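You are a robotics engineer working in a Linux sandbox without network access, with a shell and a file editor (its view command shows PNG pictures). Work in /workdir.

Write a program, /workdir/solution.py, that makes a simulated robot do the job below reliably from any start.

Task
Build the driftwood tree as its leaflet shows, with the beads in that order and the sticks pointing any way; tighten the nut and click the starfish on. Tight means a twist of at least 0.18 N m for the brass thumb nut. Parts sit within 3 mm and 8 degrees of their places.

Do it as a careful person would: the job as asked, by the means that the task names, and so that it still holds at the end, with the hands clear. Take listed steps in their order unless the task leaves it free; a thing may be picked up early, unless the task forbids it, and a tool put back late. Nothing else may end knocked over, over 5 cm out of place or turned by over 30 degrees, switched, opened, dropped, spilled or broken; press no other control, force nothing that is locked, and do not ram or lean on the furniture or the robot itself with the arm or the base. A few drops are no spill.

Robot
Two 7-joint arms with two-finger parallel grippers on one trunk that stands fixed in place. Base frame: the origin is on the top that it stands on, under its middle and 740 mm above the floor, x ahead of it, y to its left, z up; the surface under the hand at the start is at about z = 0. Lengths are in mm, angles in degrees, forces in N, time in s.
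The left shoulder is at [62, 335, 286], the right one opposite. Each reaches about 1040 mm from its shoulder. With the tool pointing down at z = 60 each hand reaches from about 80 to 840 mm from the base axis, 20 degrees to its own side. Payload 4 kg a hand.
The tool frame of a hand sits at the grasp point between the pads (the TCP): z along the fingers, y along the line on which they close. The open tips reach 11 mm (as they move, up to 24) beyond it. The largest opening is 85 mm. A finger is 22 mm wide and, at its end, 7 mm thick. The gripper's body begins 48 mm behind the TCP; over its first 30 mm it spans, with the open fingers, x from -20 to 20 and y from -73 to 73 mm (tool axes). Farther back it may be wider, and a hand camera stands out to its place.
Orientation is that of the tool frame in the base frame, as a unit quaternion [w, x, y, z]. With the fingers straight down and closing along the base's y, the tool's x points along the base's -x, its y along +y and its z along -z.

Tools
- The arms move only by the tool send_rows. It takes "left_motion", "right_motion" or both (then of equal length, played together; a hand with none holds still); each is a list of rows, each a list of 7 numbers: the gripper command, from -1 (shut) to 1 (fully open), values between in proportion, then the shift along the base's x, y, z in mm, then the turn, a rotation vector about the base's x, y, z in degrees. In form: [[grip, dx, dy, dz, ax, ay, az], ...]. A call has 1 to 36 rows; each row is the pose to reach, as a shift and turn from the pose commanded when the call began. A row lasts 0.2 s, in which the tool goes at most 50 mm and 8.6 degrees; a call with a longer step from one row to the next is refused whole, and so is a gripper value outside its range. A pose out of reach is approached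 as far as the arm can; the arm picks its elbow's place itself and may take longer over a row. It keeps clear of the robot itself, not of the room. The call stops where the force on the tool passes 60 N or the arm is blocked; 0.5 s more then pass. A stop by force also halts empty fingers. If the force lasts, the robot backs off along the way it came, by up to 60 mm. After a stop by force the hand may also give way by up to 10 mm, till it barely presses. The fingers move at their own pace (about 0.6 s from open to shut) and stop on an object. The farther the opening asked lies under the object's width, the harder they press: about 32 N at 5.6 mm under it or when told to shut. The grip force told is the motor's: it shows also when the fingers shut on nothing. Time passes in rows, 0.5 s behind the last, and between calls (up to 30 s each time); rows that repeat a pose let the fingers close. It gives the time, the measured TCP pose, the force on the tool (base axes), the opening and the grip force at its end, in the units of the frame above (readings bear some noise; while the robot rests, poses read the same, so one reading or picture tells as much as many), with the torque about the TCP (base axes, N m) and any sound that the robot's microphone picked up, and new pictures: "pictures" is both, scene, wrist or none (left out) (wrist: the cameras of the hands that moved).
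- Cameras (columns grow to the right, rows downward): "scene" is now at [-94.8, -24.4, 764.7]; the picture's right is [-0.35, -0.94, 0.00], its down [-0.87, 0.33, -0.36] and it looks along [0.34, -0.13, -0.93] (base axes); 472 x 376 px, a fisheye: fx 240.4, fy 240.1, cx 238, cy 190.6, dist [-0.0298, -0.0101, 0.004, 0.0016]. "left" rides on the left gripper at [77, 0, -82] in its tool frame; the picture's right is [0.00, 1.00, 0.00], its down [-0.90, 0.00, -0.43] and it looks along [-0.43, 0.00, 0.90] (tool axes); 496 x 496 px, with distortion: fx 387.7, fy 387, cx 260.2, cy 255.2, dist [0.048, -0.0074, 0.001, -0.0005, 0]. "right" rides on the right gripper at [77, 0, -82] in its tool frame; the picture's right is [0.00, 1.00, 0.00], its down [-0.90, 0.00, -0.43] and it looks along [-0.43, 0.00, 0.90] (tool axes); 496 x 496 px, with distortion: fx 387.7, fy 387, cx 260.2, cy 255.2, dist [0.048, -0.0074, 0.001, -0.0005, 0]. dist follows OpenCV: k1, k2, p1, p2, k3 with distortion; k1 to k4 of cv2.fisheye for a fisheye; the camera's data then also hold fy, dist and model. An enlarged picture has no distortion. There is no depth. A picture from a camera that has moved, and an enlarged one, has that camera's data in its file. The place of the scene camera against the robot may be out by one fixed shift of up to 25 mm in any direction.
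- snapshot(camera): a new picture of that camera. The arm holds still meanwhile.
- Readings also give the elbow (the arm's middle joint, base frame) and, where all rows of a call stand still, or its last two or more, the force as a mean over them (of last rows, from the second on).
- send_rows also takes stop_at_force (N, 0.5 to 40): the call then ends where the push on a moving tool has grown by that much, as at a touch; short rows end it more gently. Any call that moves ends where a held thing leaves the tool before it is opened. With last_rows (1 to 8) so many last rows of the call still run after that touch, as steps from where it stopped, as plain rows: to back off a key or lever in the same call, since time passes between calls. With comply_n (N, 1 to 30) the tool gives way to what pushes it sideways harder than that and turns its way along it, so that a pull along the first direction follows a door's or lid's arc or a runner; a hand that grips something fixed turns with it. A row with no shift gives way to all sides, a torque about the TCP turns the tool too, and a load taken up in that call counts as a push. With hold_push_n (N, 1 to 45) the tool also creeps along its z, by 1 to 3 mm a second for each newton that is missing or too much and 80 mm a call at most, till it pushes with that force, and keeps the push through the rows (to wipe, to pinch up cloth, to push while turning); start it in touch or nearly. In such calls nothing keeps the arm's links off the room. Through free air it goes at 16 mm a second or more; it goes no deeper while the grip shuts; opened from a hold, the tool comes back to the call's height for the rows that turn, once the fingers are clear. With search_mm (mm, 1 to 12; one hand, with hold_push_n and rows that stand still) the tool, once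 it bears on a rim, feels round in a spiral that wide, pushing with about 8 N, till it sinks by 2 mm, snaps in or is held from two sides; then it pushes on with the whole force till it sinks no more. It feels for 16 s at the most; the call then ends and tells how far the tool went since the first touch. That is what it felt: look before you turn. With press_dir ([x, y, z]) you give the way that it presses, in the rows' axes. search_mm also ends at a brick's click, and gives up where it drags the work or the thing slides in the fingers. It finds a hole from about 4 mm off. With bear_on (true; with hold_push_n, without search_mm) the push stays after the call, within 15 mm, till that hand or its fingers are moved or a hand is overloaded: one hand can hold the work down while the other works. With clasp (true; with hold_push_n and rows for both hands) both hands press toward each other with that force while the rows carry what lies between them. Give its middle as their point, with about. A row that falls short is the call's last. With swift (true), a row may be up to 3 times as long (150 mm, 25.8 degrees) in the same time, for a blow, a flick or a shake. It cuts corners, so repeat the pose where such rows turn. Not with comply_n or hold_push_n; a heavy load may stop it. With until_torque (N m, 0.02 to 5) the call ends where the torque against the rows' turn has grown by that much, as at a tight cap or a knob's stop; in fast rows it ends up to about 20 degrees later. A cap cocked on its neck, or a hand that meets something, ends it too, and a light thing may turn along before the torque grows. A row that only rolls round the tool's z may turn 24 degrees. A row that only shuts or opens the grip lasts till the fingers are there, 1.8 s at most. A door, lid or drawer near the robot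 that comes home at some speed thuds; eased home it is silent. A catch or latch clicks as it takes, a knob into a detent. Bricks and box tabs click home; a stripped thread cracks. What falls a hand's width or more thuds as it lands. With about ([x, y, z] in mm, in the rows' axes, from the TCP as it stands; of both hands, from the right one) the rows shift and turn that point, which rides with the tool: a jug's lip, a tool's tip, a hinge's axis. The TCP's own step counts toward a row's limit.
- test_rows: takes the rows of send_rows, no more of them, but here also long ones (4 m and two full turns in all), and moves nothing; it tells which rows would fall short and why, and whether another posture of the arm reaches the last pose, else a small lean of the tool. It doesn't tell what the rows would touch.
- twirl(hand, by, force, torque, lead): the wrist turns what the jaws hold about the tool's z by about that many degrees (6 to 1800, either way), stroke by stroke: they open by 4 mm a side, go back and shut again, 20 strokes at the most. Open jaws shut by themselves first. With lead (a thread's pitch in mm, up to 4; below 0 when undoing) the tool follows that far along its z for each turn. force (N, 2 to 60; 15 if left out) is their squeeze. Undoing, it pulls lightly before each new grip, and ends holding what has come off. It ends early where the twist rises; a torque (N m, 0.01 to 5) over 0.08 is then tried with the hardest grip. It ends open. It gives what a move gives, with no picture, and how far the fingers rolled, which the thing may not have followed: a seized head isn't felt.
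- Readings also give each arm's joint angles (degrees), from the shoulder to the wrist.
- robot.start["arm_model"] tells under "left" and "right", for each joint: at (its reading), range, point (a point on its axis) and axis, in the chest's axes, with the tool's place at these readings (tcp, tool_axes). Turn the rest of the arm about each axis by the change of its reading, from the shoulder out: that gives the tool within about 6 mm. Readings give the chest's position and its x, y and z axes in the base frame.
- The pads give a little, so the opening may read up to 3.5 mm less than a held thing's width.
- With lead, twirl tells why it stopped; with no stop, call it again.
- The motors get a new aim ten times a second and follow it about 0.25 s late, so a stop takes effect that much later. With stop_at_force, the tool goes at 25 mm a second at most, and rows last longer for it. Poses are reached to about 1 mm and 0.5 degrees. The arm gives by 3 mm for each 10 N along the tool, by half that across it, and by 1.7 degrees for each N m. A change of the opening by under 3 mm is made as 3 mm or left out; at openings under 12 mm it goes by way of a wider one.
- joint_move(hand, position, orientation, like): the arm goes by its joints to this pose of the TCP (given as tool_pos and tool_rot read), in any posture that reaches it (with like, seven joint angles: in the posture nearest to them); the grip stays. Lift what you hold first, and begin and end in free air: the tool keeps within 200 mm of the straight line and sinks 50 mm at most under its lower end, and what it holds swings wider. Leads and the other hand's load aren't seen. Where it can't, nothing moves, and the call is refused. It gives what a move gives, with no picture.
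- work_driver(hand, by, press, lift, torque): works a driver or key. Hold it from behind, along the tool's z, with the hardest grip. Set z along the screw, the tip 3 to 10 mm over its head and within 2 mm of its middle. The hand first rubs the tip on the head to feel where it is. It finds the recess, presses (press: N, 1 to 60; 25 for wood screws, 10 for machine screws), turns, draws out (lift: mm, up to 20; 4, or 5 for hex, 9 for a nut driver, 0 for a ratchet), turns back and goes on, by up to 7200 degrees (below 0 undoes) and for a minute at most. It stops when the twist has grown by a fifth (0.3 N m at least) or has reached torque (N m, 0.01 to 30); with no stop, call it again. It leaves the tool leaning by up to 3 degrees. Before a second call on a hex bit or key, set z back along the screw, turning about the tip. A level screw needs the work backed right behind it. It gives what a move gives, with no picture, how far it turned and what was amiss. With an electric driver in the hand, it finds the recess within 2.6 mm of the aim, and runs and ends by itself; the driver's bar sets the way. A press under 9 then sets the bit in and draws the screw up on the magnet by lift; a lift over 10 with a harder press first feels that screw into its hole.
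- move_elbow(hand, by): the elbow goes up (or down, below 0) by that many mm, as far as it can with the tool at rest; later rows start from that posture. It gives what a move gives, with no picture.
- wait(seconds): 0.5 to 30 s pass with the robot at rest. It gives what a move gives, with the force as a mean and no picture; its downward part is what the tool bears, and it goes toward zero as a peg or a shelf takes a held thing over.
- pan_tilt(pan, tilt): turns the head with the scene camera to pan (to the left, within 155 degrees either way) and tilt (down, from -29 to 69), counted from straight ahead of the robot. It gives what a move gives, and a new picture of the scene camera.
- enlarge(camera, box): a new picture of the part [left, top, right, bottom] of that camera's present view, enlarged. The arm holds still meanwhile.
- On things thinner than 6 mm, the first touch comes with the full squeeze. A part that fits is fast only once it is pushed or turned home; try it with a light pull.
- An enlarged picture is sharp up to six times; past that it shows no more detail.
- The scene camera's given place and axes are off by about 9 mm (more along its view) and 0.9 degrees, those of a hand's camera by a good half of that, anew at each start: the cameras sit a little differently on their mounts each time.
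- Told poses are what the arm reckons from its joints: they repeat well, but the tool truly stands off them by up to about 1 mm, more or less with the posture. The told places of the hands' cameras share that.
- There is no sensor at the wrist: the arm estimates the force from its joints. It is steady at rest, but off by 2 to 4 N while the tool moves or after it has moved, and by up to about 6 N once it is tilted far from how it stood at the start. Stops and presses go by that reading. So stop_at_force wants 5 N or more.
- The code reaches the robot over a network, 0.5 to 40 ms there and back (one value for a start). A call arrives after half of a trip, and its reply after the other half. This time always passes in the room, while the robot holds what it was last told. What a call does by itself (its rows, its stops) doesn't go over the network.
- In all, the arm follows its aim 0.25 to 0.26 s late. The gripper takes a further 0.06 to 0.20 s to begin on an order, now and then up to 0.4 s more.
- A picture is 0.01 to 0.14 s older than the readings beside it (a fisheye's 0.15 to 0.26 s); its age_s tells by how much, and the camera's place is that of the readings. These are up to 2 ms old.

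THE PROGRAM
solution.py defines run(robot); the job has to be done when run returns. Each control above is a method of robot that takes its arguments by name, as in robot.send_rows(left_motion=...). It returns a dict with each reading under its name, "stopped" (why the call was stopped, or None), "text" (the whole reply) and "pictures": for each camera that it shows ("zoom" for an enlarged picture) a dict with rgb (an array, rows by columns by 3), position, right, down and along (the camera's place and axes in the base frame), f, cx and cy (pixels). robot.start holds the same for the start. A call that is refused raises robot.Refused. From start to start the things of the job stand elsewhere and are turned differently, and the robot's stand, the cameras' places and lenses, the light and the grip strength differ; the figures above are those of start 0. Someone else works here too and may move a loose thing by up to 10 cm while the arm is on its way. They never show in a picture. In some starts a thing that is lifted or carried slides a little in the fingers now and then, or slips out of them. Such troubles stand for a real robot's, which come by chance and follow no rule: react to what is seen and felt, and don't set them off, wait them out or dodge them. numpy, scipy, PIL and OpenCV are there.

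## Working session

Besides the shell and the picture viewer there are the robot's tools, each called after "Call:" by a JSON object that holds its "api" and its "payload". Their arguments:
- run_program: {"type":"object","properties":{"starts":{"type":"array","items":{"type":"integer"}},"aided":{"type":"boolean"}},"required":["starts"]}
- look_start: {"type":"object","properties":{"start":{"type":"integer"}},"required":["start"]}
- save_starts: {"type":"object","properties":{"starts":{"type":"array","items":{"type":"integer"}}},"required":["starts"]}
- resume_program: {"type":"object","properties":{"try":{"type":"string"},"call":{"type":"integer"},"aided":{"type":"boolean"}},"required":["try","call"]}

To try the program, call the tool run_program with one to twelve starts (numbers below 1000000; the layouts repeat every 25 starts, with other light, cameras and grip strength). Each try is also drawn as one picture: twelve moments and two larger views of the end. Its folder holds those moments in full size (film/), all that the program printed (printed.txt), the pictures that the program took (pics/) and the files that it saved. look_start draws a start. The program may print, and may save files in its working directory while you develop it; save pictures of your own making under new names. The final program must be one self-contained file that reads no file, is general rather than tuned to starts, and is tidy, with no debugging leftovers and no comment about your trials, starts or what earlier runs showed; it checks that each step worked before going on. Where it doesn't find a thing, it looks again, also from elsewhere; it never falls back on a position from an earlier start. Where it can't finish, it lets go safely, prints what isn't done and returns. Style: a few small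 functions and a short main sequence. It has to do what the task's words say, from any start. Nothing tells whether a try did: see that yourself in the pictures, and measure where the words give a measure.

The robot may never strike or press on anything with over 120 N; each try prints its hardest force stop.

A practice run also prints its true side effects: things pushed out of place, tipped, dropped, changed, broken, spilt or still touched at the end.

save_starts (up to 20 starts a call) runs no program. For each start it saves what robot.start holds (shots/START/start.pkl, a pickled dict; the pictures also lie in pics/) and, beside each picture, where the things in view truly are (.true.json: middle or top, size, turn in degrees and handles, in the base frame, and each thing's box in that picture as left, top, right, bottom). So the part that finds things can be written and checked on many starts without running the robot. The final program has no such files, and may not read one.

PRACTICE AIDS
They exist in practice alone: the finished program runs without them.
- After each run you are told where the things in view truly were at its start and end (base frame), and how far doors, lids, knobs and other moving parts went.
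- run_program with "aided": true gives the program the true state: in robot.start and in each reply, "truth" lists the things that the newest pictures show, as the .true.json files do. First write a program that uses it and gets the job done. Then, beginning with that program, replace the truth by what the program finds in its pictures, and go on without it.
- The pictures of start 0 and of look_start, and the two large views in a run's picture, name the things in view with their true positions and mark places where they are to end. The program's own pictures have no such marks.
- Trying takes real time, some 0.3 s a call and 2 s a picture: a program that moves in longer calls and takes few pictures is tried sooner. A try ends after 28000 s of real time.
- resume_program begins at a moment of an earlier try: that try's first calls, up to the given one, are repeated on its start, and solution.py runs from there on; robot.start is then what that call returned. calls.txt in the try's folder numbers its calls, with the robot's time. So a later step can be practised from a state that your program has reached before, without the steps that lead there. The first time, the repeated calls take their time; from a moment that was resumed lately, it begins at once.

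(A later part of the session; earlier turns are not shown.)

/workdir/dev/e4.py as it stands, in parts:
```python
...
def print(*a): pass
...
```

Call:
{"api": "run_program", "payload": {"starts": [113,114,115,116,117,118,119,120,121,122,123,124], "aided": true}}

```text
start 113: the program ran to its end; ended at 75 s after 62 calls; force stops 0; side effects: none; picture: runs/009_start113/film.png
truly, at the start (base frame, mm): stone foot middle [309.0, 28.0, 114.0], turned -96.0 degrees; longest driftwood stick middle [107.0, 101.0, 8.0], turned 94.0 degrees; green sea glass bead middle [379.0, 132.0, 6.0], turned -121.0 degrees; long driftwood stick middle [300.0, -92.0, 8.0], turned -171.0 degrees; longish driftwood stick middle [497.0, 320.0, 8.0], turned -93.0 degrees; shortish driftwood stick middle [434.0, -293.0, 8.0], turned 88.0 degrees; brown sea glass bead middle [511.0, -279.0, 6.0], turned 34.0 degrees; short driftwood stick middle [291.0, 212.0, 8.0], turned -97.0 degrees; shortest driftwood stick middle [248.0, 408.0, 8.0], turned -158.0 degrees; brass thumb nut middle [489.0, 39.0, 6.0], turned -145.0 degrees; starfish topper middle [456.0, -136.0, 8.0], turned -73.0 degrees; driftwood tree leaflet middle [635.0, 13.0, 133.0], turned -90.0 degrees; palm trunk middle [260.0, 485.0, 37.0], turned -90.0 degrees; palm crown middle [445.0, 519.0, 15.0], turned -90.0 degrees; palm crown middle [350.0, 519.0, 15.0], turned -90.0 degrees
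truly, at the end (base frame, mm): stone foot middle [264.0, 66.0, 114.0], turned -96.0 degrees; longest driftwood stick middle [107.0, 101.0, 8.0], turned 94.0 degrees; green sea glass bead middle [379.0, 132.0, 6.0], turned -121.0 degrees; long driftwood stick middle [300.0, -92.0, 8.0], turned -171.0 degrees; blue sea glass bead middle [207.0, -281.0, 6.0], turned -71.0 degrees; longish driftwood stick middle [497.0, 320.0, 8.0], turned -93.0 degrees; white sea glass bead middle [274.0, -367.0, 6.0], turned -53.0 degrees; shortish driftwood stick middle [434.0, -293.0, 8.0], turned 88.0 degrees; brown sea glass bead middle [511.0, -279.0, 6.0], turned 34.0 degrees; short driftwood stick middle [291.0, 212.0, 8.0], turned -97.0 degrees; teal sea glass bead middle [248.0, -180.0, 6.0], turned 30.0 degrees; shortest driftwood stick middle [248.0, 408.0, 8.0], turned -158.0 degrees; starfish topper middle [456.0, -136.0, 8.0], turned -73.0 degrees

start 114: the program ran to its end; ended at 75 s after 62 calls; force stops 0; side effects: none; picture: runs/009_start114/film.png
truly, at the start (base frame, mm): stone foot middle [296.0, 4.0, 114.0], turned 105.0 degrees; longest driftwood stick middle [419.0, 255.0, 8.0], turned 90.0 degrees; green sea glass bead middle [430.0, 74.0, 6.0], turned -146.0 degrees; long driftwood stick middle [49.0, -126.0, 8.0], turned -174.0 degrees; blue sea glass bead middle [240.0, -261.0, 6.0], turned 39.0 degrees; longish driftwood stick middle [199.0, 252.0, 8.0], turned 94.0 degrees; shortish driftwood stick middle [484.0, -321.0, 8.0], turned 131.0 degrees; brown sea glass bead middle [372.0, -311.0, 6.0], turned -126.0 degrees; short driftwood stick middle [307.0, 157.0, 8.0], turned -89.0 degrees; teal sea glass bead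 middle [268.0, -383.0, 6.0], turned 175.0 degrees; shortest driftwood stick middle [333.0, 341.0, 8.0], turned -71.0 degrees; brass thumb nut middle [256.0, -163.0, 6.0], turned 143.0 degrees; starfish topper middle [126.0, -17.0, 8.0], turned 95.0 degrees; driftwood tree leaflet middle [580.0, -13.0, 133.0], turned -93.0 degrees
truly, at the end (base frame, mm): stone foot middle [296.0, 4.0, 114.0], turned 105.0 degrees; longest driftwood stick middle [419.0, 255.0, 8.0], turned 90.0 degrees; long driftwood stick middle [49.0, -126.0, 8.0], turned -174.0 degrees; blue sea glass bead middle [240.0, -261.0, 6.0], turned 39.0 degrees; longish driftwood stick middle [199.0, 252.0, 8.0], turned 94.0 degrees; white sea glass bead middle [79.0, -237.0, 6.0], turned -164.0 degrees; shortish driftwood stick middle [484.0, -321.0, 8.0], turned 131.0 degrees; brown sea glass bead middle [372.0, -311.0, 6.0], turned -126.0 degrees; short driftwood stick middle [307.0, 157.0, 8.0], turned -89.0 degrees; teal sea glass bead middle [268.0, -383.0, 6.0], turned 175.0 degrees; shortest driftwood stick middle [333.0, 341.0, 8.0], turned -71.0 degrees; brass thumb nut middle [256.0, -163.0, 6.0], turned 143.0 degrees; starfish topper middle [126.0, -17.0, 8.0], turned 95.0 degrees

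start 115: the program ran to its end; ended at 76 s after 62 calls; force stops 0; side effects: none; picture: runs/009_start115/film.png
truly, at the start (base frame, mm): stone foot middle [391.0, -83.0, 114.0], turned 95.0 degrees; longest driftwood stick middle [439.0, 152.0, 8.0], turned -64.0 degrees; long driftwood stick middle [264.0, -125.0, 8.0], turned 76.0 degrees; longish driftwood stick middle [124.0, 12.0, 8.0], turned 90.0 degrees; white sea glass bead middle [505.0, -15.0, 6.0], turned -64.0 degrees; shortish driftwood stick middle [367.0, -347.0, 8.0], turned -18.0 degrees; short driftwood stick middle [335.0, 128.0, 8.0], turned -89.0 degrees; teal sea glass bead middle [498.0, -343.0, 6.0], turned -26.0 degrees; shortest driftwood stick middle [239.0, 217.0, 8.0], turned -11.0 degrees; starfish topper middle [416.0, -225.0, 8.0], turned 154.0 degrees; driftwood tree leaflet middle [642.0, -42.0, 133.0], turned -90.0 degrees
truly, at the end (base frame, mm): stone foot middle [405.0, -28.0, 114.0], turned 94.0 degrees; longest driftwood stick middle [439.0, 152.0, 8.0], turned -64.0 degrees; green sea glass bead middle [241.0, 20.0, 6.0], turned 179.0 degrees; long driftwood stick middle [264.0, -125.0, 8.0], turned 76.0 degrees; blue sea glass bead middle [167.0, -302.0, 6.0], turned -10.0 degrees; longish driftwood stick middle [124.0, 12.0, 8.0], turned 90.0 degrees; shortish driftwood stick middle [367.0, -347.0, 8.0], turned -18.0 degrees; brown sea glass bead middle [192.0, -34.0, 6.0], turned 96.0 degrees; short driftwood stick middle [335.0, 128.0, 8.0], turned -89.0 degrees; teal sea glass bead middle [498.0, -343.0, 6.0], turned -26.0 degrees; shortest driftwood stick middle [239.0, 217.0, 8.0], turned -11.0 degrees; brass thumb nut middle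 [286.0, 125.0, 6.0], turned -166.0 degrees; starfish topper middle [417.0, -226.0, 8.0], turned 154.0 degrees; palm trunk middle [260.0, 435.0, 37.0], turned -90.0 degrees

start 116: the program ran to its end; ended at 80 s after 62 calls; force stops 0; side effects: none; picture: runs/009_start116/film.png
truly, at the start (base frame, mm): stone foot middle [195.0, -281.0, 114.0], turned 91.0 degrees; longest driftwood stick middle [307.0, 138.0, 8.0], turned -6.0 degrees; long driftwood stick middle [318.0, -392.0, 8.0], turned 1.0 degrees; blue sea glass bead middle [329.0, -451.0, 6.0], turned -87.0 degrees; longish driftwood stick middle [167.0, -104.0, 8.0], turned -104.0 degrees; white sea glass bead middle [467.0, -305.0, 6.0], turned 121.0 degrees; shortish driftwood stick middle [503.0, -454.0, 8.0], turned 160.0 degrees; brown sea glass bead middle [593.0, -549.0, 6.0], turned -77.0 degrees; short driftwood stick middle [377.0, -154.0, 8.0], turned -24.0 degrees; teal sea glass bead middle [318.0, -224.0, 6.0], turned 162.0 degrees; shortest driftwood stick middle [470.0, -91.0, 8.0], turned -98.0 degrees; brass thumb nut middle [122.0, 49.0, 6.0], turned 161.0 degrees; starfish topper middle [330.0, -13.0, 8.0], turned 154.0 degrees; driftwood tree leaflet middle [641.0, -159.0, 133.0], turned -91.0 degrees; palm trunk middle [260.0, 285.0, 37.0], turned -90.0 degrees; palm crown middle [350.0, 319.0, 15.0], turned -90.0 degrees
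truly, at the end (base frame, mm): stone foot middle [195.0, -281.0, 114.0], turned 91.0 degrees; longest driftwood stick middle [307.0, 138.0, 8.0], turned -6.0 degrees; green sea glass bead middle [111.0, -483.0, 6.0], turned 47.0 degrees; long driftwood stick middle [318.0, -392.0, 8.0], turned 1.0 degrees; blue sea glass bead middle [329.0, -451.0, 6.0], turned -87.0 degrees; longish driftwood stick middle [167.0, -104.0, 8.0], turned -104.0 degrees; white sea glass bead middle [467.0, -305.0, 6.0], turned 121.0 degrees; shortish driftwood stick middle [503.0, -454.0, 8.0], turned 160.0 degrees; brown sea glass bead middle [593.0, -549.0, 6.0], turned -77.0 degrees; short driftwood stick middle [377.0, -154.0, 8.0], turned -24.0 degrees; teal sea glass bead middle [318.0, -224.0, 6.0], turned 162.0 degrees; shortest driftwood stick middle [470.0, -91.0, 8.0], turned -98.0 degrees; brass thumb nut middle [122.0, 49.0, 6.0], turned 161.0 degrees; starfish topper middle [330.0, -13.0, 8.0], turned 154.0 degrees; palm trunk middle [260.0, 345.0, 37.0], turned -90.0 degrees

start 117: the program crashed; ended at 33 s after 23 calls; force stops 0; side effects: none; picture: runs/009_start117/film.png
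truly, at the start (base frame, mm): stone foot middle [398.0, -440.0, 114.0], turned 30.0 degrees; longest driftwood stick middle [378.0, -191.0, 8.0], turned 92.0 degrees; green sea glass bead middle [479.0, -245.0, 6.0], turned -21.0 degrees; long driftwood stick middle [191.0, -590.0, 8.0], turned -139.0 degrees; blue sea glass bead middle [353.0, -699.0, 6.0], turned 99.0 degrees; longish driftwood stick middle [147.0, -105.0, 8.0], turned -103.0 degrees; white sea glass bead middle [301.0, -759.0, 6.0], turned -123.0 degrees; shortish driftwood stick middle [203.0, -395.0, 8.0], turned 66.0 degrees; brown sea glass bead middle [148.0, -714.0, 6.0], turned 52.0 degrees; short driftwood stick middle [461.0, -141.0, 8.0], turned -87.0 degrees; teal sea glass bead middle [484.0, -639.0, 6.0], turned 42.0 degrees; shortest driftwood stick middle [162.0, -251.0, 8.0], turned -32.0 degrees; brass thumb nut middle [297.0, -247.0, 6.0], turned 3.0 degrees; starfish topper middle [380.0, -622.0, 8.0], turned -145.0 degrees; palm trunk middle [260.0, 85.0, 37.0], turned -90.0 degrees; palm crown middle [350.0, 119.0, 15.0], turned -90.0 degrees
truly, at the end (base frame, mm): stone foot middle [398.0, -440.0, 114.0], turned 30.0 degrees; longest driftwood stick middle [378.0, -191.0, 8.0], turned 92.0 degrees; green sea glass bead middle [479.0, -245.0, 6.0], turned -21.0 degrees; long driftwood stick middle [191.0, -590.0, 8.0], turned -139.0 degrees; blue sea glass bead middle [353.0, -699.0, 6.0], turned 99.0 degrees; longish driftwood stick middle [147.0, -105.0, 8.0], turned -103.0 degrees; white sea glass bead middle [301.0, -759.0, 6.0], turned -123.0 degrees; shortish driftwood stick middle [203.0, -395.0, 8.0], turned 66.0 degrees; brown sea glass bead middle [148.0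, -714.0, 6.0], turned 52.0 degrees; short driftwood stick middle [461.0, -141.0, 8.0], turned -87.0 degrees; teal sea glass bead middle [484.0, -639.0, 6.0], turned 42.0 degrees; shortest driftwood stick middle [162.0, -251.0, 8.0], turned -32.0 degrees; brass thumb nut middle [297.0, -247.0, 6.0], turned 3.0 degrees; starfish topper middle [380.0, -622.0, 8.0], turned -145.0 degrees
solution.py:21: RuntimeWarning: invalid value encountered in arccos
  return SG[h]*np.r_[q1,np.degrees(np.arccos(up@fo)),q5],E
Traceback (most recent call last):
  File "solution.py", line 96, in run
    if first: b.jm(h,p,R); first=False
              ~~~~^^^^^^^
  File "solution.py", line 56, in jm
    s.last=s.r.joint_move(hand=h,position=[float(x) for x in p],orientation=quat(R),like=[float(x) for x in q])
           ~~~~~~~~~~~~~~^^^^^^^^^^^^^^^^^^^^^^^^^^^^^^^^^^^^^^^^^^^^^^^^^^^^^^^^^^^^^^^^^^^^^^^^^^^^^^^^^^^^^^
Refused: NaN is not a number from -1000 to 1000

start 118: the program ran to its end; ended at 72 s after 62 calls; force stops 0; side effects: none; picture: runs/009_start118/film.png
truly, at the start (base frame, mm): stone foot middle [396.0, -15.0, 114.0], turned -37.0 degrees; longest driftwood stick middle [154.0, 122.0, 8.0], turned 178.0 degrees; green sea glass bead middle [169.0, -308.0, 6.0], turned -152.0 degrees; long driftwood stick middle [372.0, -164.0, 8.0], turned -10.0 degrees; blue sea glass bead middle [304.0, -280.0, 6.0], turned 114.0 degrees; longish driftwood stick middle [252.0, 247.0, 8.0], turned 162.0 degrees; white sea glass bead middle [363.0, -297.0, 6.0], turned -157.0 degrees; shortish driftwood stick middle [119.0, -204.0, 8.0], turned 79.0 degrees; brown sea glass bead middle [534.0, -277.0, 6.0], turned 115.0 degrees; short driftwood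 stick middle [388.0, 207.0, 8.0], turned 77.0 degrees; shortest driftwood stick middle [551.0, 333.0, 8.0], turned 107.0 degrees; brass thumb nut middle [471.0, 247.0, 6.0], turned 155.0 degrees; starfish topper middle [196.0, -23.0, 8.0], turned 142.0 degrees; driftwood tree leaflet middle [624.0, 28.0, 133.0], turned -92.0 degrees
truly, at the end (base frame, mm): stone foot middle [396.0, -15.0, 114.0], turned -37.0 degrees; longest driftwood stick middle [154.0, 122.0, 8.0], turned 178.0 degrees; green sea glass bead middle [169.0, -308.0, 6.0], turned -152.0 degrees; long driftwood stick middle [372.0, -164.0, 8.0], turned -10.0 degrees; blue sea glass bead middle [304.0, -280.0, 6.0], turned 114.0 degrees; longish driftwood stick middle [252.0, 247.0, 8.0], turned 162.0 degrees; white sea glass bead middle [363.0, -297.0, 6.0], turned -157.0 degrees; shortish driftwood stick middle [119.0, -204.0, 8.0], turned 79.0 degrees; brown sea glass bead middle [534.0, -277.0, 6.0], turned 115.0 degrees; short driftwood stick middle [388.0, 207.0, 8.0], turned 77.0 degrees; teal sea glass bead middle [270.0, -47.0, 6.0], turned 45.0 degrees; shortest driftwood stick middle [551.0, 333.0, 8.0], turned 107.0 degrees; starfish topper middle [196.0, -23.0, 8.0], turned 142.0 degrees

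start 119: the program ran to its end; ended at 76 s after 62 calls; force stops 0; side effects: none; picture: runs/009_start119/film.png
truly, at the start (base frame, mm): stone foot middle [298.0, -62.0, 114.0], turned 37.0 degrees; longest driftwood stick middle [534.0, 188.0, 8.0], turned -20.0 degrees; green sea glass bead middle [390.0, -372.0, 6.0], turned 125.0 degrees; long driftwood stick middle [179.0, -360.0, 8.0], turned 78.0 degrees; longish driftwood stick middle [151.0, 199.0, 8.0], turned -128.0 degrees; white sea glass bead middle [479.0, -271.0, 6.0], turned -50.0 degrees; shortish driftwood stick middle [267.0, -268.0, 8.0], turned 97.0 degrees; brown sea glass bead middle [484.0, -393.0, 6.0], turned 80.0 degrees; short driftwood stick middle [441.0, -24.0, 8.0], turned -71.0 degrees; teal sea glass bead middle [386.0, -312.0, 6.0], turned 23.0 degrees; shortest driftwood stick middle [318.0, 99.0, 8.0], turned 20.0 degrees; brass thumb nut middle [185.0, -181.0, 6.0], turned -13.0 degrees; starfish topper middle [375.0, -236.0, 8.0], turned 53.0 degrees; driftwood tree leaflet middle [632.0, -140.0, 133.0], turned -88.0 degrees
truly, at the end (base frame, mm): stone foot middle [298.0, -62.0, 114.0], turned 37.0 degrees; longest driftwood stick middle [534.0, 188.0, 8.0], turned -20.0 degrees; green sea glass bead middle [390.0, -372.0, 6.0], turned 125.0 degrees; long driftwood stick middle [179.0, -360.0, 8.0], turned 78.0 degrees; blue sea glass bead middle [270.0, -459.0, 6.0], turned 45.0 degrees; longish driftwood stick middle [151.0, 199.0, 8.0], turned -128.0 degrees; white sea glass bead middle [479.0, -271.0, 6.0], turned -50.0 degrees; shortish driftwood stick middle [267.0, -268.0, 8.0], turned 97.0 degrees; brown sea glass bead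 middle [484.0, -393.0, 6.0], turned 80.0 degrees; short driftwood stick middle [441.0, -24.0, 8.0], turned -71.0 degrees; teal sea glass bead middle [386.0, -312.0, 6.0], turned 23.0 degrees; shortest driftwood stick middle [318.0, 99.0, 8.0], turned 20.0 degrees; brass thumb nut middle [185.0, -181.0, 6.0], turned -13.0 degrees; starfish topper middle [375.0, -236.0, 8.0], turned 53.0 degrees; palm trunk middle [260.0, 385.0, 37.0], turned -90.0 degrees; palm trunk middle [260.0, 445.0, 37.0], turned -90.0 degrees

start 120: the program ran to its end; ended at 76 s after 62 calls; force stops 0; side effects: none; picture: runs/009_start120/film.png
truly, at the start (base frame, mm): stone foot middle [350.0, -4.0, 114.0], turned 92.0 degrees; longest driftwood stick middle [421.0, 329.0, 8.0], turned 104.0 degrees; long driftwood stick middle [268.0, -175.0, 8.0], turned -13.0 degrees; blue sea glass bead middle [446.0, -174.0, 6.0], turned -73.0 degrees; longish driftwood stick middle [327.0, 140.0, 8.0], turned 15.0 degrees; white sea glass bead middle [598.0, -209.0, 6.0], turned 49.0 degrees; shortish driftwood stick middle [171.0, 111.0, 8.0], turned -116.0 degrees; brown sea glass bead middle [514.0, -241.0, 6.0], turned -150.0 degrees; short driftwood stick middle [187.0, 222.0, 8.0], turned 8.0 degrees; shortest driftwood stick middle [335.0, 356.0, 8.0], turned -68.0 degrees; brass thumb nut middle [446.0, 184.0, 6.0], turned 170.0 degrees; starfish topper middle [412.0, -269.0, 8.0], turned -38.0 degrees; driftwood tree leaflet middle [612.0, 70.0, 133.0], turned -82.0 degrees; palm crown middle [445.0, 519.0, 15.0], turned -90.0 degrees; palm crown middle [350.0, 519.0, 15.0], turned -90.0 degrees; palm trunk middle [260.0, 485.0, 37.0], turned -90.0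 degrees
truly, at the end (base frame, mm): stone foot middle [350.0, -4.0, 114.0], turned 92.0 degrees; longest driftwood stick middle [421.0, 329.0, 8.0], turned 104.0 degrees; green sea glass bead middle [228.0, -272.0, 6.0], turned -105.0 degrees; long driftwood stick middle [268.0, -175.0, 8.0], turned -13.0 degrees; blue sea glass bead middle [446.0, -174.0, 6.0], turned -73.0 degrees; longish driftwood stick middle [327.0, 140.0, 8.0], turned 15.0 degrees; white sea glass bead middle [598.0, -209.0, 6.0], turned 49.0 degrees; shortish driftwood stick middle [171.0, 111.0, 8.0], turned -116.0 degrees; brown sea glass bead middle [514.0, -241.0, 6.0], turned -150.0 degrees; short driftwood stick middle [187.0, 222.0, 8.0], turned 8.0 degrees; teal sea glass bead middle [148.0, 4.0, 6.0], turned 47.0 degrees; shortest driftwood stick middle [335.0, 356.0, 8.0], turned -68.0 degrees; starfish topper middle [412.0, -269.0, 8.0], turned -38.0 degrees

start 121: the program ran to its end; ended at 75 s after 62 calls; force stops 0; side effects: none; picture: runs/009_start121/film.png
truly, at the start (base frame, mm): stone foot middle [354.0, -92.0, 114.0], turned -87.0 degrees; longest driftwood stick middle [485.0, 134.0, 8.0], turned -89.0 degrees; green sea glass bead middle [472.0, -318.0, 6.0], turned 133.0 degrees; long driftwood stick middle [200.0, -238.0, 8.0], turned 129.0 degrees; blue sea glass bead middle [523.0, -388.0, 6.0], turned -66.0 degrees; longish driftwood stick middle [250.0, 104.0, 8.0], turned -48.0 degrees; white sea glass bead middle [374.0, -220.0, 6.0], turned 64.0 degrees; shortish driftwood stick middle [471.0, -176.0, 8.0], turned -109.0 degrees; brown sea glass bead middle [394.0, -429.0, 6.0], turned 88.0 degrees; short driftwood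 stick middle [177.0, -92.0, 8.0], turned 159.0 degrees; teal sea glass bead middle [566.0, -454.0, 6.0], turned -115.0 degrees; shortest driftwood stick middle [265.0, 244.0, 8.0], turned -34.0 degrees; brass thumb nut middle [367.0, 143.0, 6.0], turned -116.0 degrees; starfish topper middle [338.0, -359.0, 8.0], turned -23.0 degrees; driftwood tree leaflet middle [631.0, -90.0, 133.0], turned -90.0 degrees; palm crown middle [445.0, 419.0, 15.0], turned -90.0 degrees
truly, at the end (base frame, mm): stone foot middle [354.0, -92.0, 114.0], turned -87.0 degrees; longest driftwood stick middle [485.0, 134.0, 8.0], turned -89.0 degrees; green sea glass bead middle [472.0, -318.0, 6.0], turned 133.0 degrees; long driftwood stick middle [200.0, -238.0, 8.0], turned 129.0 degrees; blue sea glass bead middle [523.0, -388.0, 6.0], turned -66.0 degrees; longish driftwood stick middle [250.0, 104.0, 8.0], turned -48.0 degrees; white sea glass bead middle [374.0, -220.0, 6.0], turned 64.0 degrees; shortish driftwood stick middle [471.0, -176.0, 8.0], turned -109.0 degrees; brown sea glass bead middle [394.0, -429.0, 6.0], turned 88.0 degrees; short driftwood stick middle [177.0, -92.0, 8.0], turned 159.0 degrees; teal sea glass bead middle [566.0, -454.0, 6.0], turned -115.0 degrees; shortest driftwood stick middle [265.0, 244.0, 8.0], turned -34.0 degrees; starfish topper middle [338.0, -359.0, 8.0], turned -23.0 degrees; palm trunk middle [260.0, 385.0, 37.0], turned -90.0 degrees; palm trunk middle [260.0, 445.0, 37.0], turned -90.0 degrees

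start 122: the program ran to its end; ended at 74 s after 62 calls; force stops 0; side effects: none; picture: runs/009_start122/film.png
truly, at the start (base frame, mm): stone foot middle [276.0, 12.0, 114.0], turned -91.0 degrees; longest driftwood stick middle [426.0, 257.0, 8.0], turned 97.0 degrees; green sea glass bead middle [394.0, 51.0, 6.0], turned -165.0 degrees; long driftwood stick middle [219.0, -252.0, 8.0], turned 93.0 degrees; blue sea glass bead middle [431.0, -227.0, 6.0], turned -108.0 degrees; longish driftwood stick middle [279.0, 143.0, 8.0], turned 0.0 degrees; white sea glass bead middle [372.0, -186.0, 6.0], turned -144.0 degrees; shortish driftwood stick middle [149.0, -10.0, 8.0], turned 72.0 degrees; brown sea glass bead middle [287.0, -143.0, 6.0], turned -35.0 degrees; short driftwood stick middle [59.0, 149.0, 8.0], turned 139.0 degrees; teal sea glass bead middle [515.0, -291.0, 6.0], turned 149.0 degrees; shortest driftwood stick middle [214.0, 408.0, 8.0], turned -28.0 degrees; brass thumb nut middle [442.0, 54.0, 6.0], turned 85.0 degrees; starfish topper middle [359.0, -108.0, 8.0], turned -86.0 degrees; driftwood tree leaflet middle [572.0, 26.0, 133.0], turned -90.0 degrees
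truly, at the end (base frame, mm): stone foot middle [276.0, 12.0, 114.0], turned -91.0 degrees; longest driftwood stick middle [426.0, 257.0, 8.0], turned 97.0 degrees; long driftwood stick middle [219.0, -252.0, 8.0], turned 93.0 degrees; blue sea glass bead middle [431.0, -227.0, 6.0], turned -108.0 degrees; longish driftwood stick middle [279.0, 143.0, 8.0], turned 0.0 degrees; white sea glass bead middle [372.0, -186.0, 6.0], turned -144.0 degrees; shortish driftwood stick middle [149.0, -10.0, 8.0], turned 72.0 degrees; brown sea glass bead middle [287.0, -143.0, 6.0], turned -35.0 degrees; short driftwood stick middle [59.0, 149.0, 8.0], turned 139.0 degrees; teal sea glass bead middle [515.0, -291.0, 6.0], turned 149.0 degrees; shortest driftwood stick middle [214.0, 408.0, 8.0], turned -28.0 degrees; starfish topper middle [359.0, -108.0, 8.0], turned -86.0 degrees

start 123: the program ran to its end; ended at 75 s after 62 calls; force stops 0; side effects: none; picture: runs/009_start123/film.png
truly, at the start (base frame, mm): stone foot middle [167.0, 106.0, 114.0], turned 6.0 degrees; longest driftwood stick middle [442.0, 348.0, 8.0], turned 83.0 degrees; green sea glass bead middle [290.0, -277.0, 6.0], turned -119.0 degrees; long driftwood stick middle [157.0, -124.0, 8.0], turned -158.0 degrees; longish driftwood stick middle [360.0, 76.0, 8.0], turned 83.0 degrees; white sea glass bead middle [426.0, -75.0, 6.0], turned -104.0 degrees; shortish driftwood stick middle [556.0, -287.0, 8.0], turned 20.0 degrees; short driftwood stick middle [193.0, 259.0, 8.0], turned -12.0 degrees; teal sea glass bead middle [338.0, -316.0, 6.0], turned 68.0 degrees; shortest driftwood stick middle [310.0, 325.0, 8.0], turned -13.0 degrees; brass thumb nut middle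 [281.0, -27.0, 6.0], turned 168.0 degrees; starfish topper middle [325.0, -164.0, 8.0], turned -41.0 degrees; driftwood tree leaflet middle [631.0, 10.0, 133.0], turned -90.0 degrees; palm trunk middle [260.0, 485.0, 37.0], turned -90.0 degrees; palm crown middle [445.0, 519.0, 15.0], turned -90.0 degrees; palm crown middle [350.0, 519.0, 15.0], turned -90.0 degrees
truly, at the end (base frame, mm): stone foot middle [167.0, 106.0, 114.0], turned 6.0 degrees; longest driftwood stick middle [442.0, 348.0, 8.0], turned 83.0 degrees; green sea glass bead middle [290.0, -277.0, 6.0], turned -119.0 degrees; long driftwood stick middle [157.0, -124.0, 8.0], turned -158.0 degrees; blue sea glass bead middle [187.0, -245.0, 6.0], turned -42.0 degrees; longish driftwood stick middle [360.0, 76.0, 8.0], turned 83.0 degrees; white sea glass bead middle [426.0, -75.0, 6.0], turned -104.0 degrees; shortish driftwood stick middle [556.0, -287.0, 8.0], turned 20.0 degrees; brown sea glass bead middle [245.0, -328.0, 6.0], turned 84.0 degrees; short driftwood stick middle [193.0, 259.0, 8.0], turned -12.0 degrees; teal sea glass bead middle [338.0, -316.0, 6.0], turned 68.0 degrees; shortest driftwood stick middle [310.0, 325.0, 8.0], turned -13.0 degrees; brass thumb nut middle [281.0, -27.0, 6.0], turned 168.0 degrees; starfish topper middle [325.0, -164.0, 8.0], turned -41.0 degrees

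start 124: the program ran to its end; ended at 75 s after 62 calls; force stops 0; side effects: none; picture: runs/009_start124/film.png
truly, at the start (base frame, mm): stone foot middle [342.0, 22.0, 114.0], turned -78.0 degrees; longest driftwood stick middle [420.0, 245.0, 8.0], turned -93.0 degrees; long driftwood stick middle [210.0, -24.0, 8.0], turned 96.0 degrees; blue sea glass bead middle [471.0, -347.0, 6.0], turned -2.0 degrees; longish driftwood stick middle [175.0, 218.0, 8.0], turned -109.0 degrees; white sea glass bead middle [387.0, -136.0, 6.0], turned -110.0 degrees; shortish driftwood stick middle [304.0, -136.0, 8.0], turned 83.0 degrees; brown sea glass bead middle [343.0, -304.0, 6.0], turned -55.0 degrees; short driftwood stick middle [357.0, 202.0, 8.0], turned -97.0 degrees; shortest driftwood stick middle [268.0, 326.0, 8.0], turned 83.0 degrees; brass thumb nut middle [475.0, 156.0, 6.0], turned -157.0 degrees; starfish topper middle [267.0, 176.0, 8.0], turned 70.0 degrees; driftwood tree leaflet middle [636.0, 18.0, 133.0], turned -92.0 degrees; palm trunk middle [260.0, 485.0, 37.0], turned -90.0 degrees; palm crown middle [445.0, 519.0, 15.0], turned -90.0 degrees; palm crown middle [350.0, 519.0, 15.0], turned -90.0 degrees
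truly, at the end (base frame, mm): stone foot middle [342.0, 22.0, 114.0], turned -78.0 degrees; longest driftwood stick middle [420.0, 245.0, 8.0], turned -93.0 degrees; green sea glass bead middle [143.0, -69.0, 6.0], turned 145.0 degrees; long driftwood stick middle [210.0, -24.0, 8.0], turned 96.0 degrees; blue sea glass bead middle [471.0, -347.0, 6.0], turned -2.0 degrees; longish driftwood stick middle [175.0, 218.0, 8.0], turned -109.0 degrees; white sea glass bead middle [387.0, -136.0, 6.0], turned -110.0 degrees; shortish driftwood stick middle [304.0, -136.0, 8.0], turned 83.0 degrees; brown sea glass bead middle [343.0, -304.0, 6.0], turned -55.0 degrees; short driftwood stick middle [357.0, 202.0, 8.0], turned -97.0 degrees; teal sea glass bead middle [132.0, -147.0, 6.0], turned 135.0 degrees; shortest driftwood stick middle [268.0, 326.0, 8.0], turned 83.0 degrees; starfish topper middle [267.0, 176.0, 8.0], turned 70.0 degrees
```

```bash
cd /workdir
cat > dev/data.py <<'E'
import pickle,glob,numpy as np
def logs(pats=('007_*','008_*','009_*')):
    for p in pats:
        for f in sorted(glob.glob(f'/workdir/runs/{p}/log.pkl')):
            yield f.split('/')[-2],pickle.load(open(f,'rb'))
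def pic(r): return list(r['pictures'].values())[0]
E
cat > dev/col.py <<'E'
import sys; sys.path.insert(0,'/workdir/dev')
from data import *
import cv2,collections
def px(p,X):
    d=np.asarray(X,float)-p['position']; z=d@p['along']; x=d@p['right']/z; y=d@p['down']/z
    k=p['dist']; r=x*x+y*y; g=1+k[0]*r+k[1]*r*r
    return np.stack([p['cx']+p['f']*x*g,p['cy']+p['fy']*y*g],-1)
S=collections.defaultdict(list)
for name,L in logs():
    for t,r,st in L:
        if t!='survey': continue
        p=pic(r); im=np.log(cv2.GaussianBlur(p['rgb'].astype(np.float32),(0,0),.7)+4)
        ch=np.dstack([im[...,0]-im[...,1],im[...,2]-im[...,1],im[...,1]])
        m=(ch[...,1]-ch[...,0]>0.25)
        tab=np.median(ch[m],0); S['tab'].append(tab)
        d=ch[m]-tab; S['tabspread'].append(np.percentile(d,97,axis=0))
        for th in r['truth']:
            n=th['name']
            if 'palm' in n or 'box' not in th: continue
            c=np.array(th['centre']); c[2]=th['foot_top_z'][1]
            if 'foot' in n: c[2]=28; c[0]+=35
            if 'leaflet' in n: c=c+[-80,0,-225]
            if 'star' in n: c[2]=10
            u=px(p,c)
            if not(25<u[0]<470 and 25<u[1]<310): continue
            x,y=np.round(u).astype(int)
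            if 'bead' in n or 'nut' in n or 'stick' in n:
                w=cv2.GaussianBlur(ch[y-8:y+9,x-8:x+9,2],(0,0),1); 
                w=w-cv2.GaussianBlur(w,(0,0),3); j,i=np.unravel_index(w[2:-2,2:-2].argmin(),(13,13)); x+=i-6;y+=j-6
            a=np.linspace(0,6.28,16,endpoint=False); rr=7.5*p['f']/((c-p['position'])@p['along'])
            ring=ch[np.round(y+rr*np.sin(a)).astype(int),np.round(x+rr*np.cos(a)).astype(int)]
            v=np.median(ring,0)-tab
            loc=ch[max(y-30,0):y+30,max(x-30,0):x+30][m[max(y-30,0):y+30,max(x-30,0):x+30]]
            v[2]=np.median(ring[:,2])-(np.median(loc[:,2]) if len(loc) else tab[2])
            S['stick' if 'stick' in n else n].append(np.r_[v,np.sort(ring[:,2])[2]-ch[y,x,2]])
np.set_printoptions(precision=2,suppress=True,linewidth=150)
for k,v in S.items():
    v=np.array(v); print(k[:14].ljust(14),len(v),np.percentile(v,1,axis=0),np.median(v,0),np.percentile(v,99,axis=0))
E
python3 dev/col.py
```

```text
tab            176 [-0.41 -0.01  4.07] [-0.21  0.1   4.75] [-0.17  0.19  5.04]
tabspread      176 [0.01 0.01 0.06] [0.03 0.02 0.26] [0.27 0.46 0.64]
```

```bash
cd /workdir; python3 - <<'E'
import sys; sys.path.insert(0,'/workdir/dev')
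from data import *
n,L=next(logs()); print(L[0][1]['truth'][:2]); print(L[0][1]['taken'])
E
sed -i "s/if 'palm' in n or 'box' not in th: continue/if 'palm' in n: continue/; s/c\[2\]=th\['foot_top_z'\]\[1\]/c[2]=c[2]*2/" dev/col.py; python3 dev/col.py
```

```text
[{'name': 'stone foot', 'centre': [173.0, 51.0, 114.0], 'size': [125.0, 125.0, 227.0], 'yaw': 7.0, 'tilt': 0, 'foot_top_z': [0.0, 227.0]}, {'name': 'longest driftwood stick', 'centre': [430.0, 183.0, 8.0], 'size': [225.0, 28.0, 16.0], 'yaw': -99.0, 'tilt': 0, 'foot_top_z': [0.0, 16.0]}]

tab            176 [-0.41 -0.01  4.07] [-0.21  0.1   4.75] [-0.17  0.19  5.04]
tabspread      176 [0.01 0.01 0.06] [0.03 0.02 0.26] [0.27 0.46 0.64]
stick          386 [ 0.05 -0.35 -0.4   0.03] [ 0.24 -0.19  0.07  1.57] [ 0.52 -0.05  0.84  2.54]
starfish toppe 84 [ 0.63 -0.68 -0.33 -0.74] [ 0.7  -0.59 -0.13 -0.14] [ 1.01 -0.5   0.12  0.06]
green sea glas 79 [-0.44 -0.47 -0.12  0.41] [-0.4  -0.44  0.08  1.27] [-0.11 -0.32  0.96  1.92]
driftwood tree 45 [ 0.16 -0.28 -0.48 -0.72] [ 0.18 -0.14 -0.06 -0.09] [ 0.5  -0.09  0.22  0.16]
stone foot     106 [ 0.2  -0.28 -0.04 -0.87] [ 0.22 -0.21  0.34 -0.19] [ 0.47 -0.16  0.69  0.65]
brass thumb nu 102 [ 0.09 -1.3  -0.54  0.2 ] [ 0.44 -1.14  0.02  1.1 ] [ 0.71 -0.19  0.42  1.89]
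white sea glas 75 [ 0.09 -0.2   0.12  0.42] [ 0.13 -0.11  0.51  1.4 ] [ 0.39 -0.04  0.69  2.25]
blue sea glass 48 [-0.36  0.35 -0.41  0.12] [-0.29  0.44 -0.33  1.26] [0.   0.47 0.05 2.22]
brown sea glas 52 [ 0.13 -0.55 -0.77  0.22] [ 0.64 -0.48 -0.54  1.34] [ 0.92 -0.05 -0.2   2.28]
teal sea glass 67 [-0.65 -0.13 -0.19  0.25] [-0.61 -0.09  0.21  1.26] [-0.06 -0.02  0.35  1.87]
keeper cottage 1 [ 0.   -0.05  0.27 -0.01] [ 0.   -0.05  0.27 -0.01] [ 0.   -0.05  0.27 -0.01]
```

```bash
cd /workdir; python3 - <<'E'
s=open('dev/col.py').read()
s=s.replace("m=(ch[...,1]-ch[...,0]>0.25)","bl=ch[...,1]-ch[...,0]; m=(bl>np.percentile(bl,80)); tab=np.median(ch[m],0)\n        for _ in range(3): m=np.linalg.norm(ch[...,:2]-tab[:2],axis=2)<0.07; tab=np.median(ch[m],0)\n        m=np.linalg.norm(ch[...,:2]-tab[:2],axis=2)<0.12; TT[name].append(tab)")
s=s.replace("S=collections","TT=collections.defaultdict(list)\nS=collections")
s=s.replace("np.percentile(v,1,","np.percentile(v,3,").replace("np.percentile(v,99,","np.percentile(v,97,")
s+="\nfor k,v in TT.items(): v=np.array(v); print(k,v[:4].mean(0),np.ptp(v[:4],axis=0),v[4:].mean(0),np.ptp(v[4:],axis=0))"
open('dev/col.py','w').write(s)
E
python3 dev/col.py
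```

```text
tab            176 [-0.3   0.04  4.5 ] [-0.21  0.09  4.76] [-0.14  0.17  5.02]
tabspread      176 [0.04 0.02 0.11] [0.08 0.02 0.28] [0.1  0.03 0.5 ]
stick          386 [ 0.22 -0.21 -0.25  0.17] [ 0.24 -0.19  0.07  1.57] [ 0.26 -0.17  0.3   2.35]
starfish toppe 84 [ 0.64 -0.64 -0.2  -0.67] [ 0.7  -0.59 -0.1  -0.14] [ 0.74 -0.51  0.    0.02]
green sea glas 79 [-0.44 -0.45 -0.02  0.69] [-0.41 -0.43  0.07  1.27] [-0.38 -0.41  0.16  1.86]
driftwood tree 45 [ 0.16 -0.16 -0.24 -0.66] [ 0.18 -0.13 -0.04 -0.09] [ 0.2  -0.1   0.17  0.12]
stone foot     106 [ 0.2  -0.26  0.15 -0.85] [ 0.22 -0.2   0.43 -0.19] [ 0.24 -0.16  0.72  0.53]
brass thumb nu 102 [ 0.12 -1.23 -0.53  0.23] [ 0.43 -1.14 -0.03  1.1 ] [ 0.45 -0.31  0.36  1.76]
white sea glas 75 [ 0.11 -0.12  0.34  0.76] [ 0.13 -0.11  0.51  1.4 ] [ 0.14 -0.09  0.59  2.14]
blue sea glass 48 [-0.34  0.42 -0.42  0.28] [-0.3   0.44 -0.35  1.26] [-0.24  0.47 -0.28  1.99]
brown sea glas 52 [ 0.23 -0.53 -0.59  0.32] [ 0.64 -0.47 -0.54  1.34] [ 0.67 -0.12 -0.42  2.2 ]
teal sea glass 67 [-0.65 -0.1   0.14  0.72] [-0.61 -0.08  0.21  1.26] [-0.56 -0.07  0.3   1.84]
keeper cottage 1 [-0.02 -0.04 -0.07 -0.01] [-0.02 -0.04 -0.07 -0.01] [-0.02 -0.04 -0.07 -0.01]
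007_start1 [-0.25  0.11  4.79] [0.  0.  0.2] [-0.2   0.09  4.53] [0.01 0.01 0.06]
008_start100 [-0.36  0.17  4.94] [0.   0.   0.15] [-0.26  0.14  4.63] [0.  0.  0.1]
008_start102 [-0.16  0.03  4.84] [0.   0.   0.22] [-0.19  0.07  4.52] [0.01 0.01 0.11]
008_start103 [-0.2   0.09  4.91] [0.   0.   0.21] [-0.17  0.07  4.68] [0.01 0.01 0.31]
008_start104 [-0.24  0.14  4.89] [0.   0.   0.31] [-0.24  0.15  4.54] [0.01 0.01 0.06]
008_start105 [-0.21  0.11  4.82] [0.   0.   0.12] [-0.22  0.08  4.8 ] [0.01 0.   0.07]
008_start106 [-0.22  0.15  4.77] [0.   0.   0.17] [-0.21  0.1   4.65] [0.   0.   0.11]
008_start107 [-0.19  0.09  4.87] [0.01 0.   0.19] [-0.26  0.13  4.86] [0.01 0.   0.08]
008_start108 [-0.16  0.04  4.97] [0.   0.   0.08] [-0.19  0.04  4.75] [0.01 0.01 0.41]
008_start109 [-0.3   0.17  4.82] [0.01 0.   0.18] [-0.16  0.1   4.64] [0.01 0.01 0.06]
008_start111 [-0.27  0.14  4.87] [0.01 0.   0.35] [-0.23  0.13  4.68] [0.   0.01 0.04]
009_start113 [-0.22  0.09  4.87] [0.   0.   0.25] [-0.2   0.07  4.45] [0.   0.   0.18]
009_start114 [-0.22  0.13  5.01] [0.   0.   0.23] [-0.21  0.12  4.59] [0.01 0.01 0.05]
009_start115 [-0.2   0.09  4.85] [0.   0.   0.17] [-0.18  0.1   4.61] [0.  0.  0.1]
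009_start116 [-0.17  0.04  4.9 ] [0.   0.   0.17] [-0.19  0.07  4.72] [0.   0.01 0.27]
009_start118 [-0.22  0.12  4.79] [0.   0.   0.25] [-0.29  0.15  4.62] [0.01 0.01 0.18]
009_start119 [-0.23  0.11  4.8 ] [0.   0.   0.06] [-0.18  0.09  4.75] [0.   0.01 0.23]
009_start120 [-0.19  0.05  4.83] [0.  0.  0.2] [-0.18  0.04  4.64] [0.01 0.   0.17]
009_start121 [-0.19  0.06  4.93] [0.   0.   0.04] [-0.14  0.05  4.64] [0.  0.  0.3]
009_start122 [-0.23  0.14  4.95] [0.   0.   0.12] [-0.21  0.13  4.83] [0.01 0.01 0.09]
009_start123 [-0.2   0.08  4.86] [0.01 0.01 0.36] [-0.13  0.04  4.69] [0.   0.   0.11]
009_start124 [-0.22  0.12  4.77] [0.   0.   0.33] [-0.19  0.09  4.7 ] [0.01 0.01 0.08]
```

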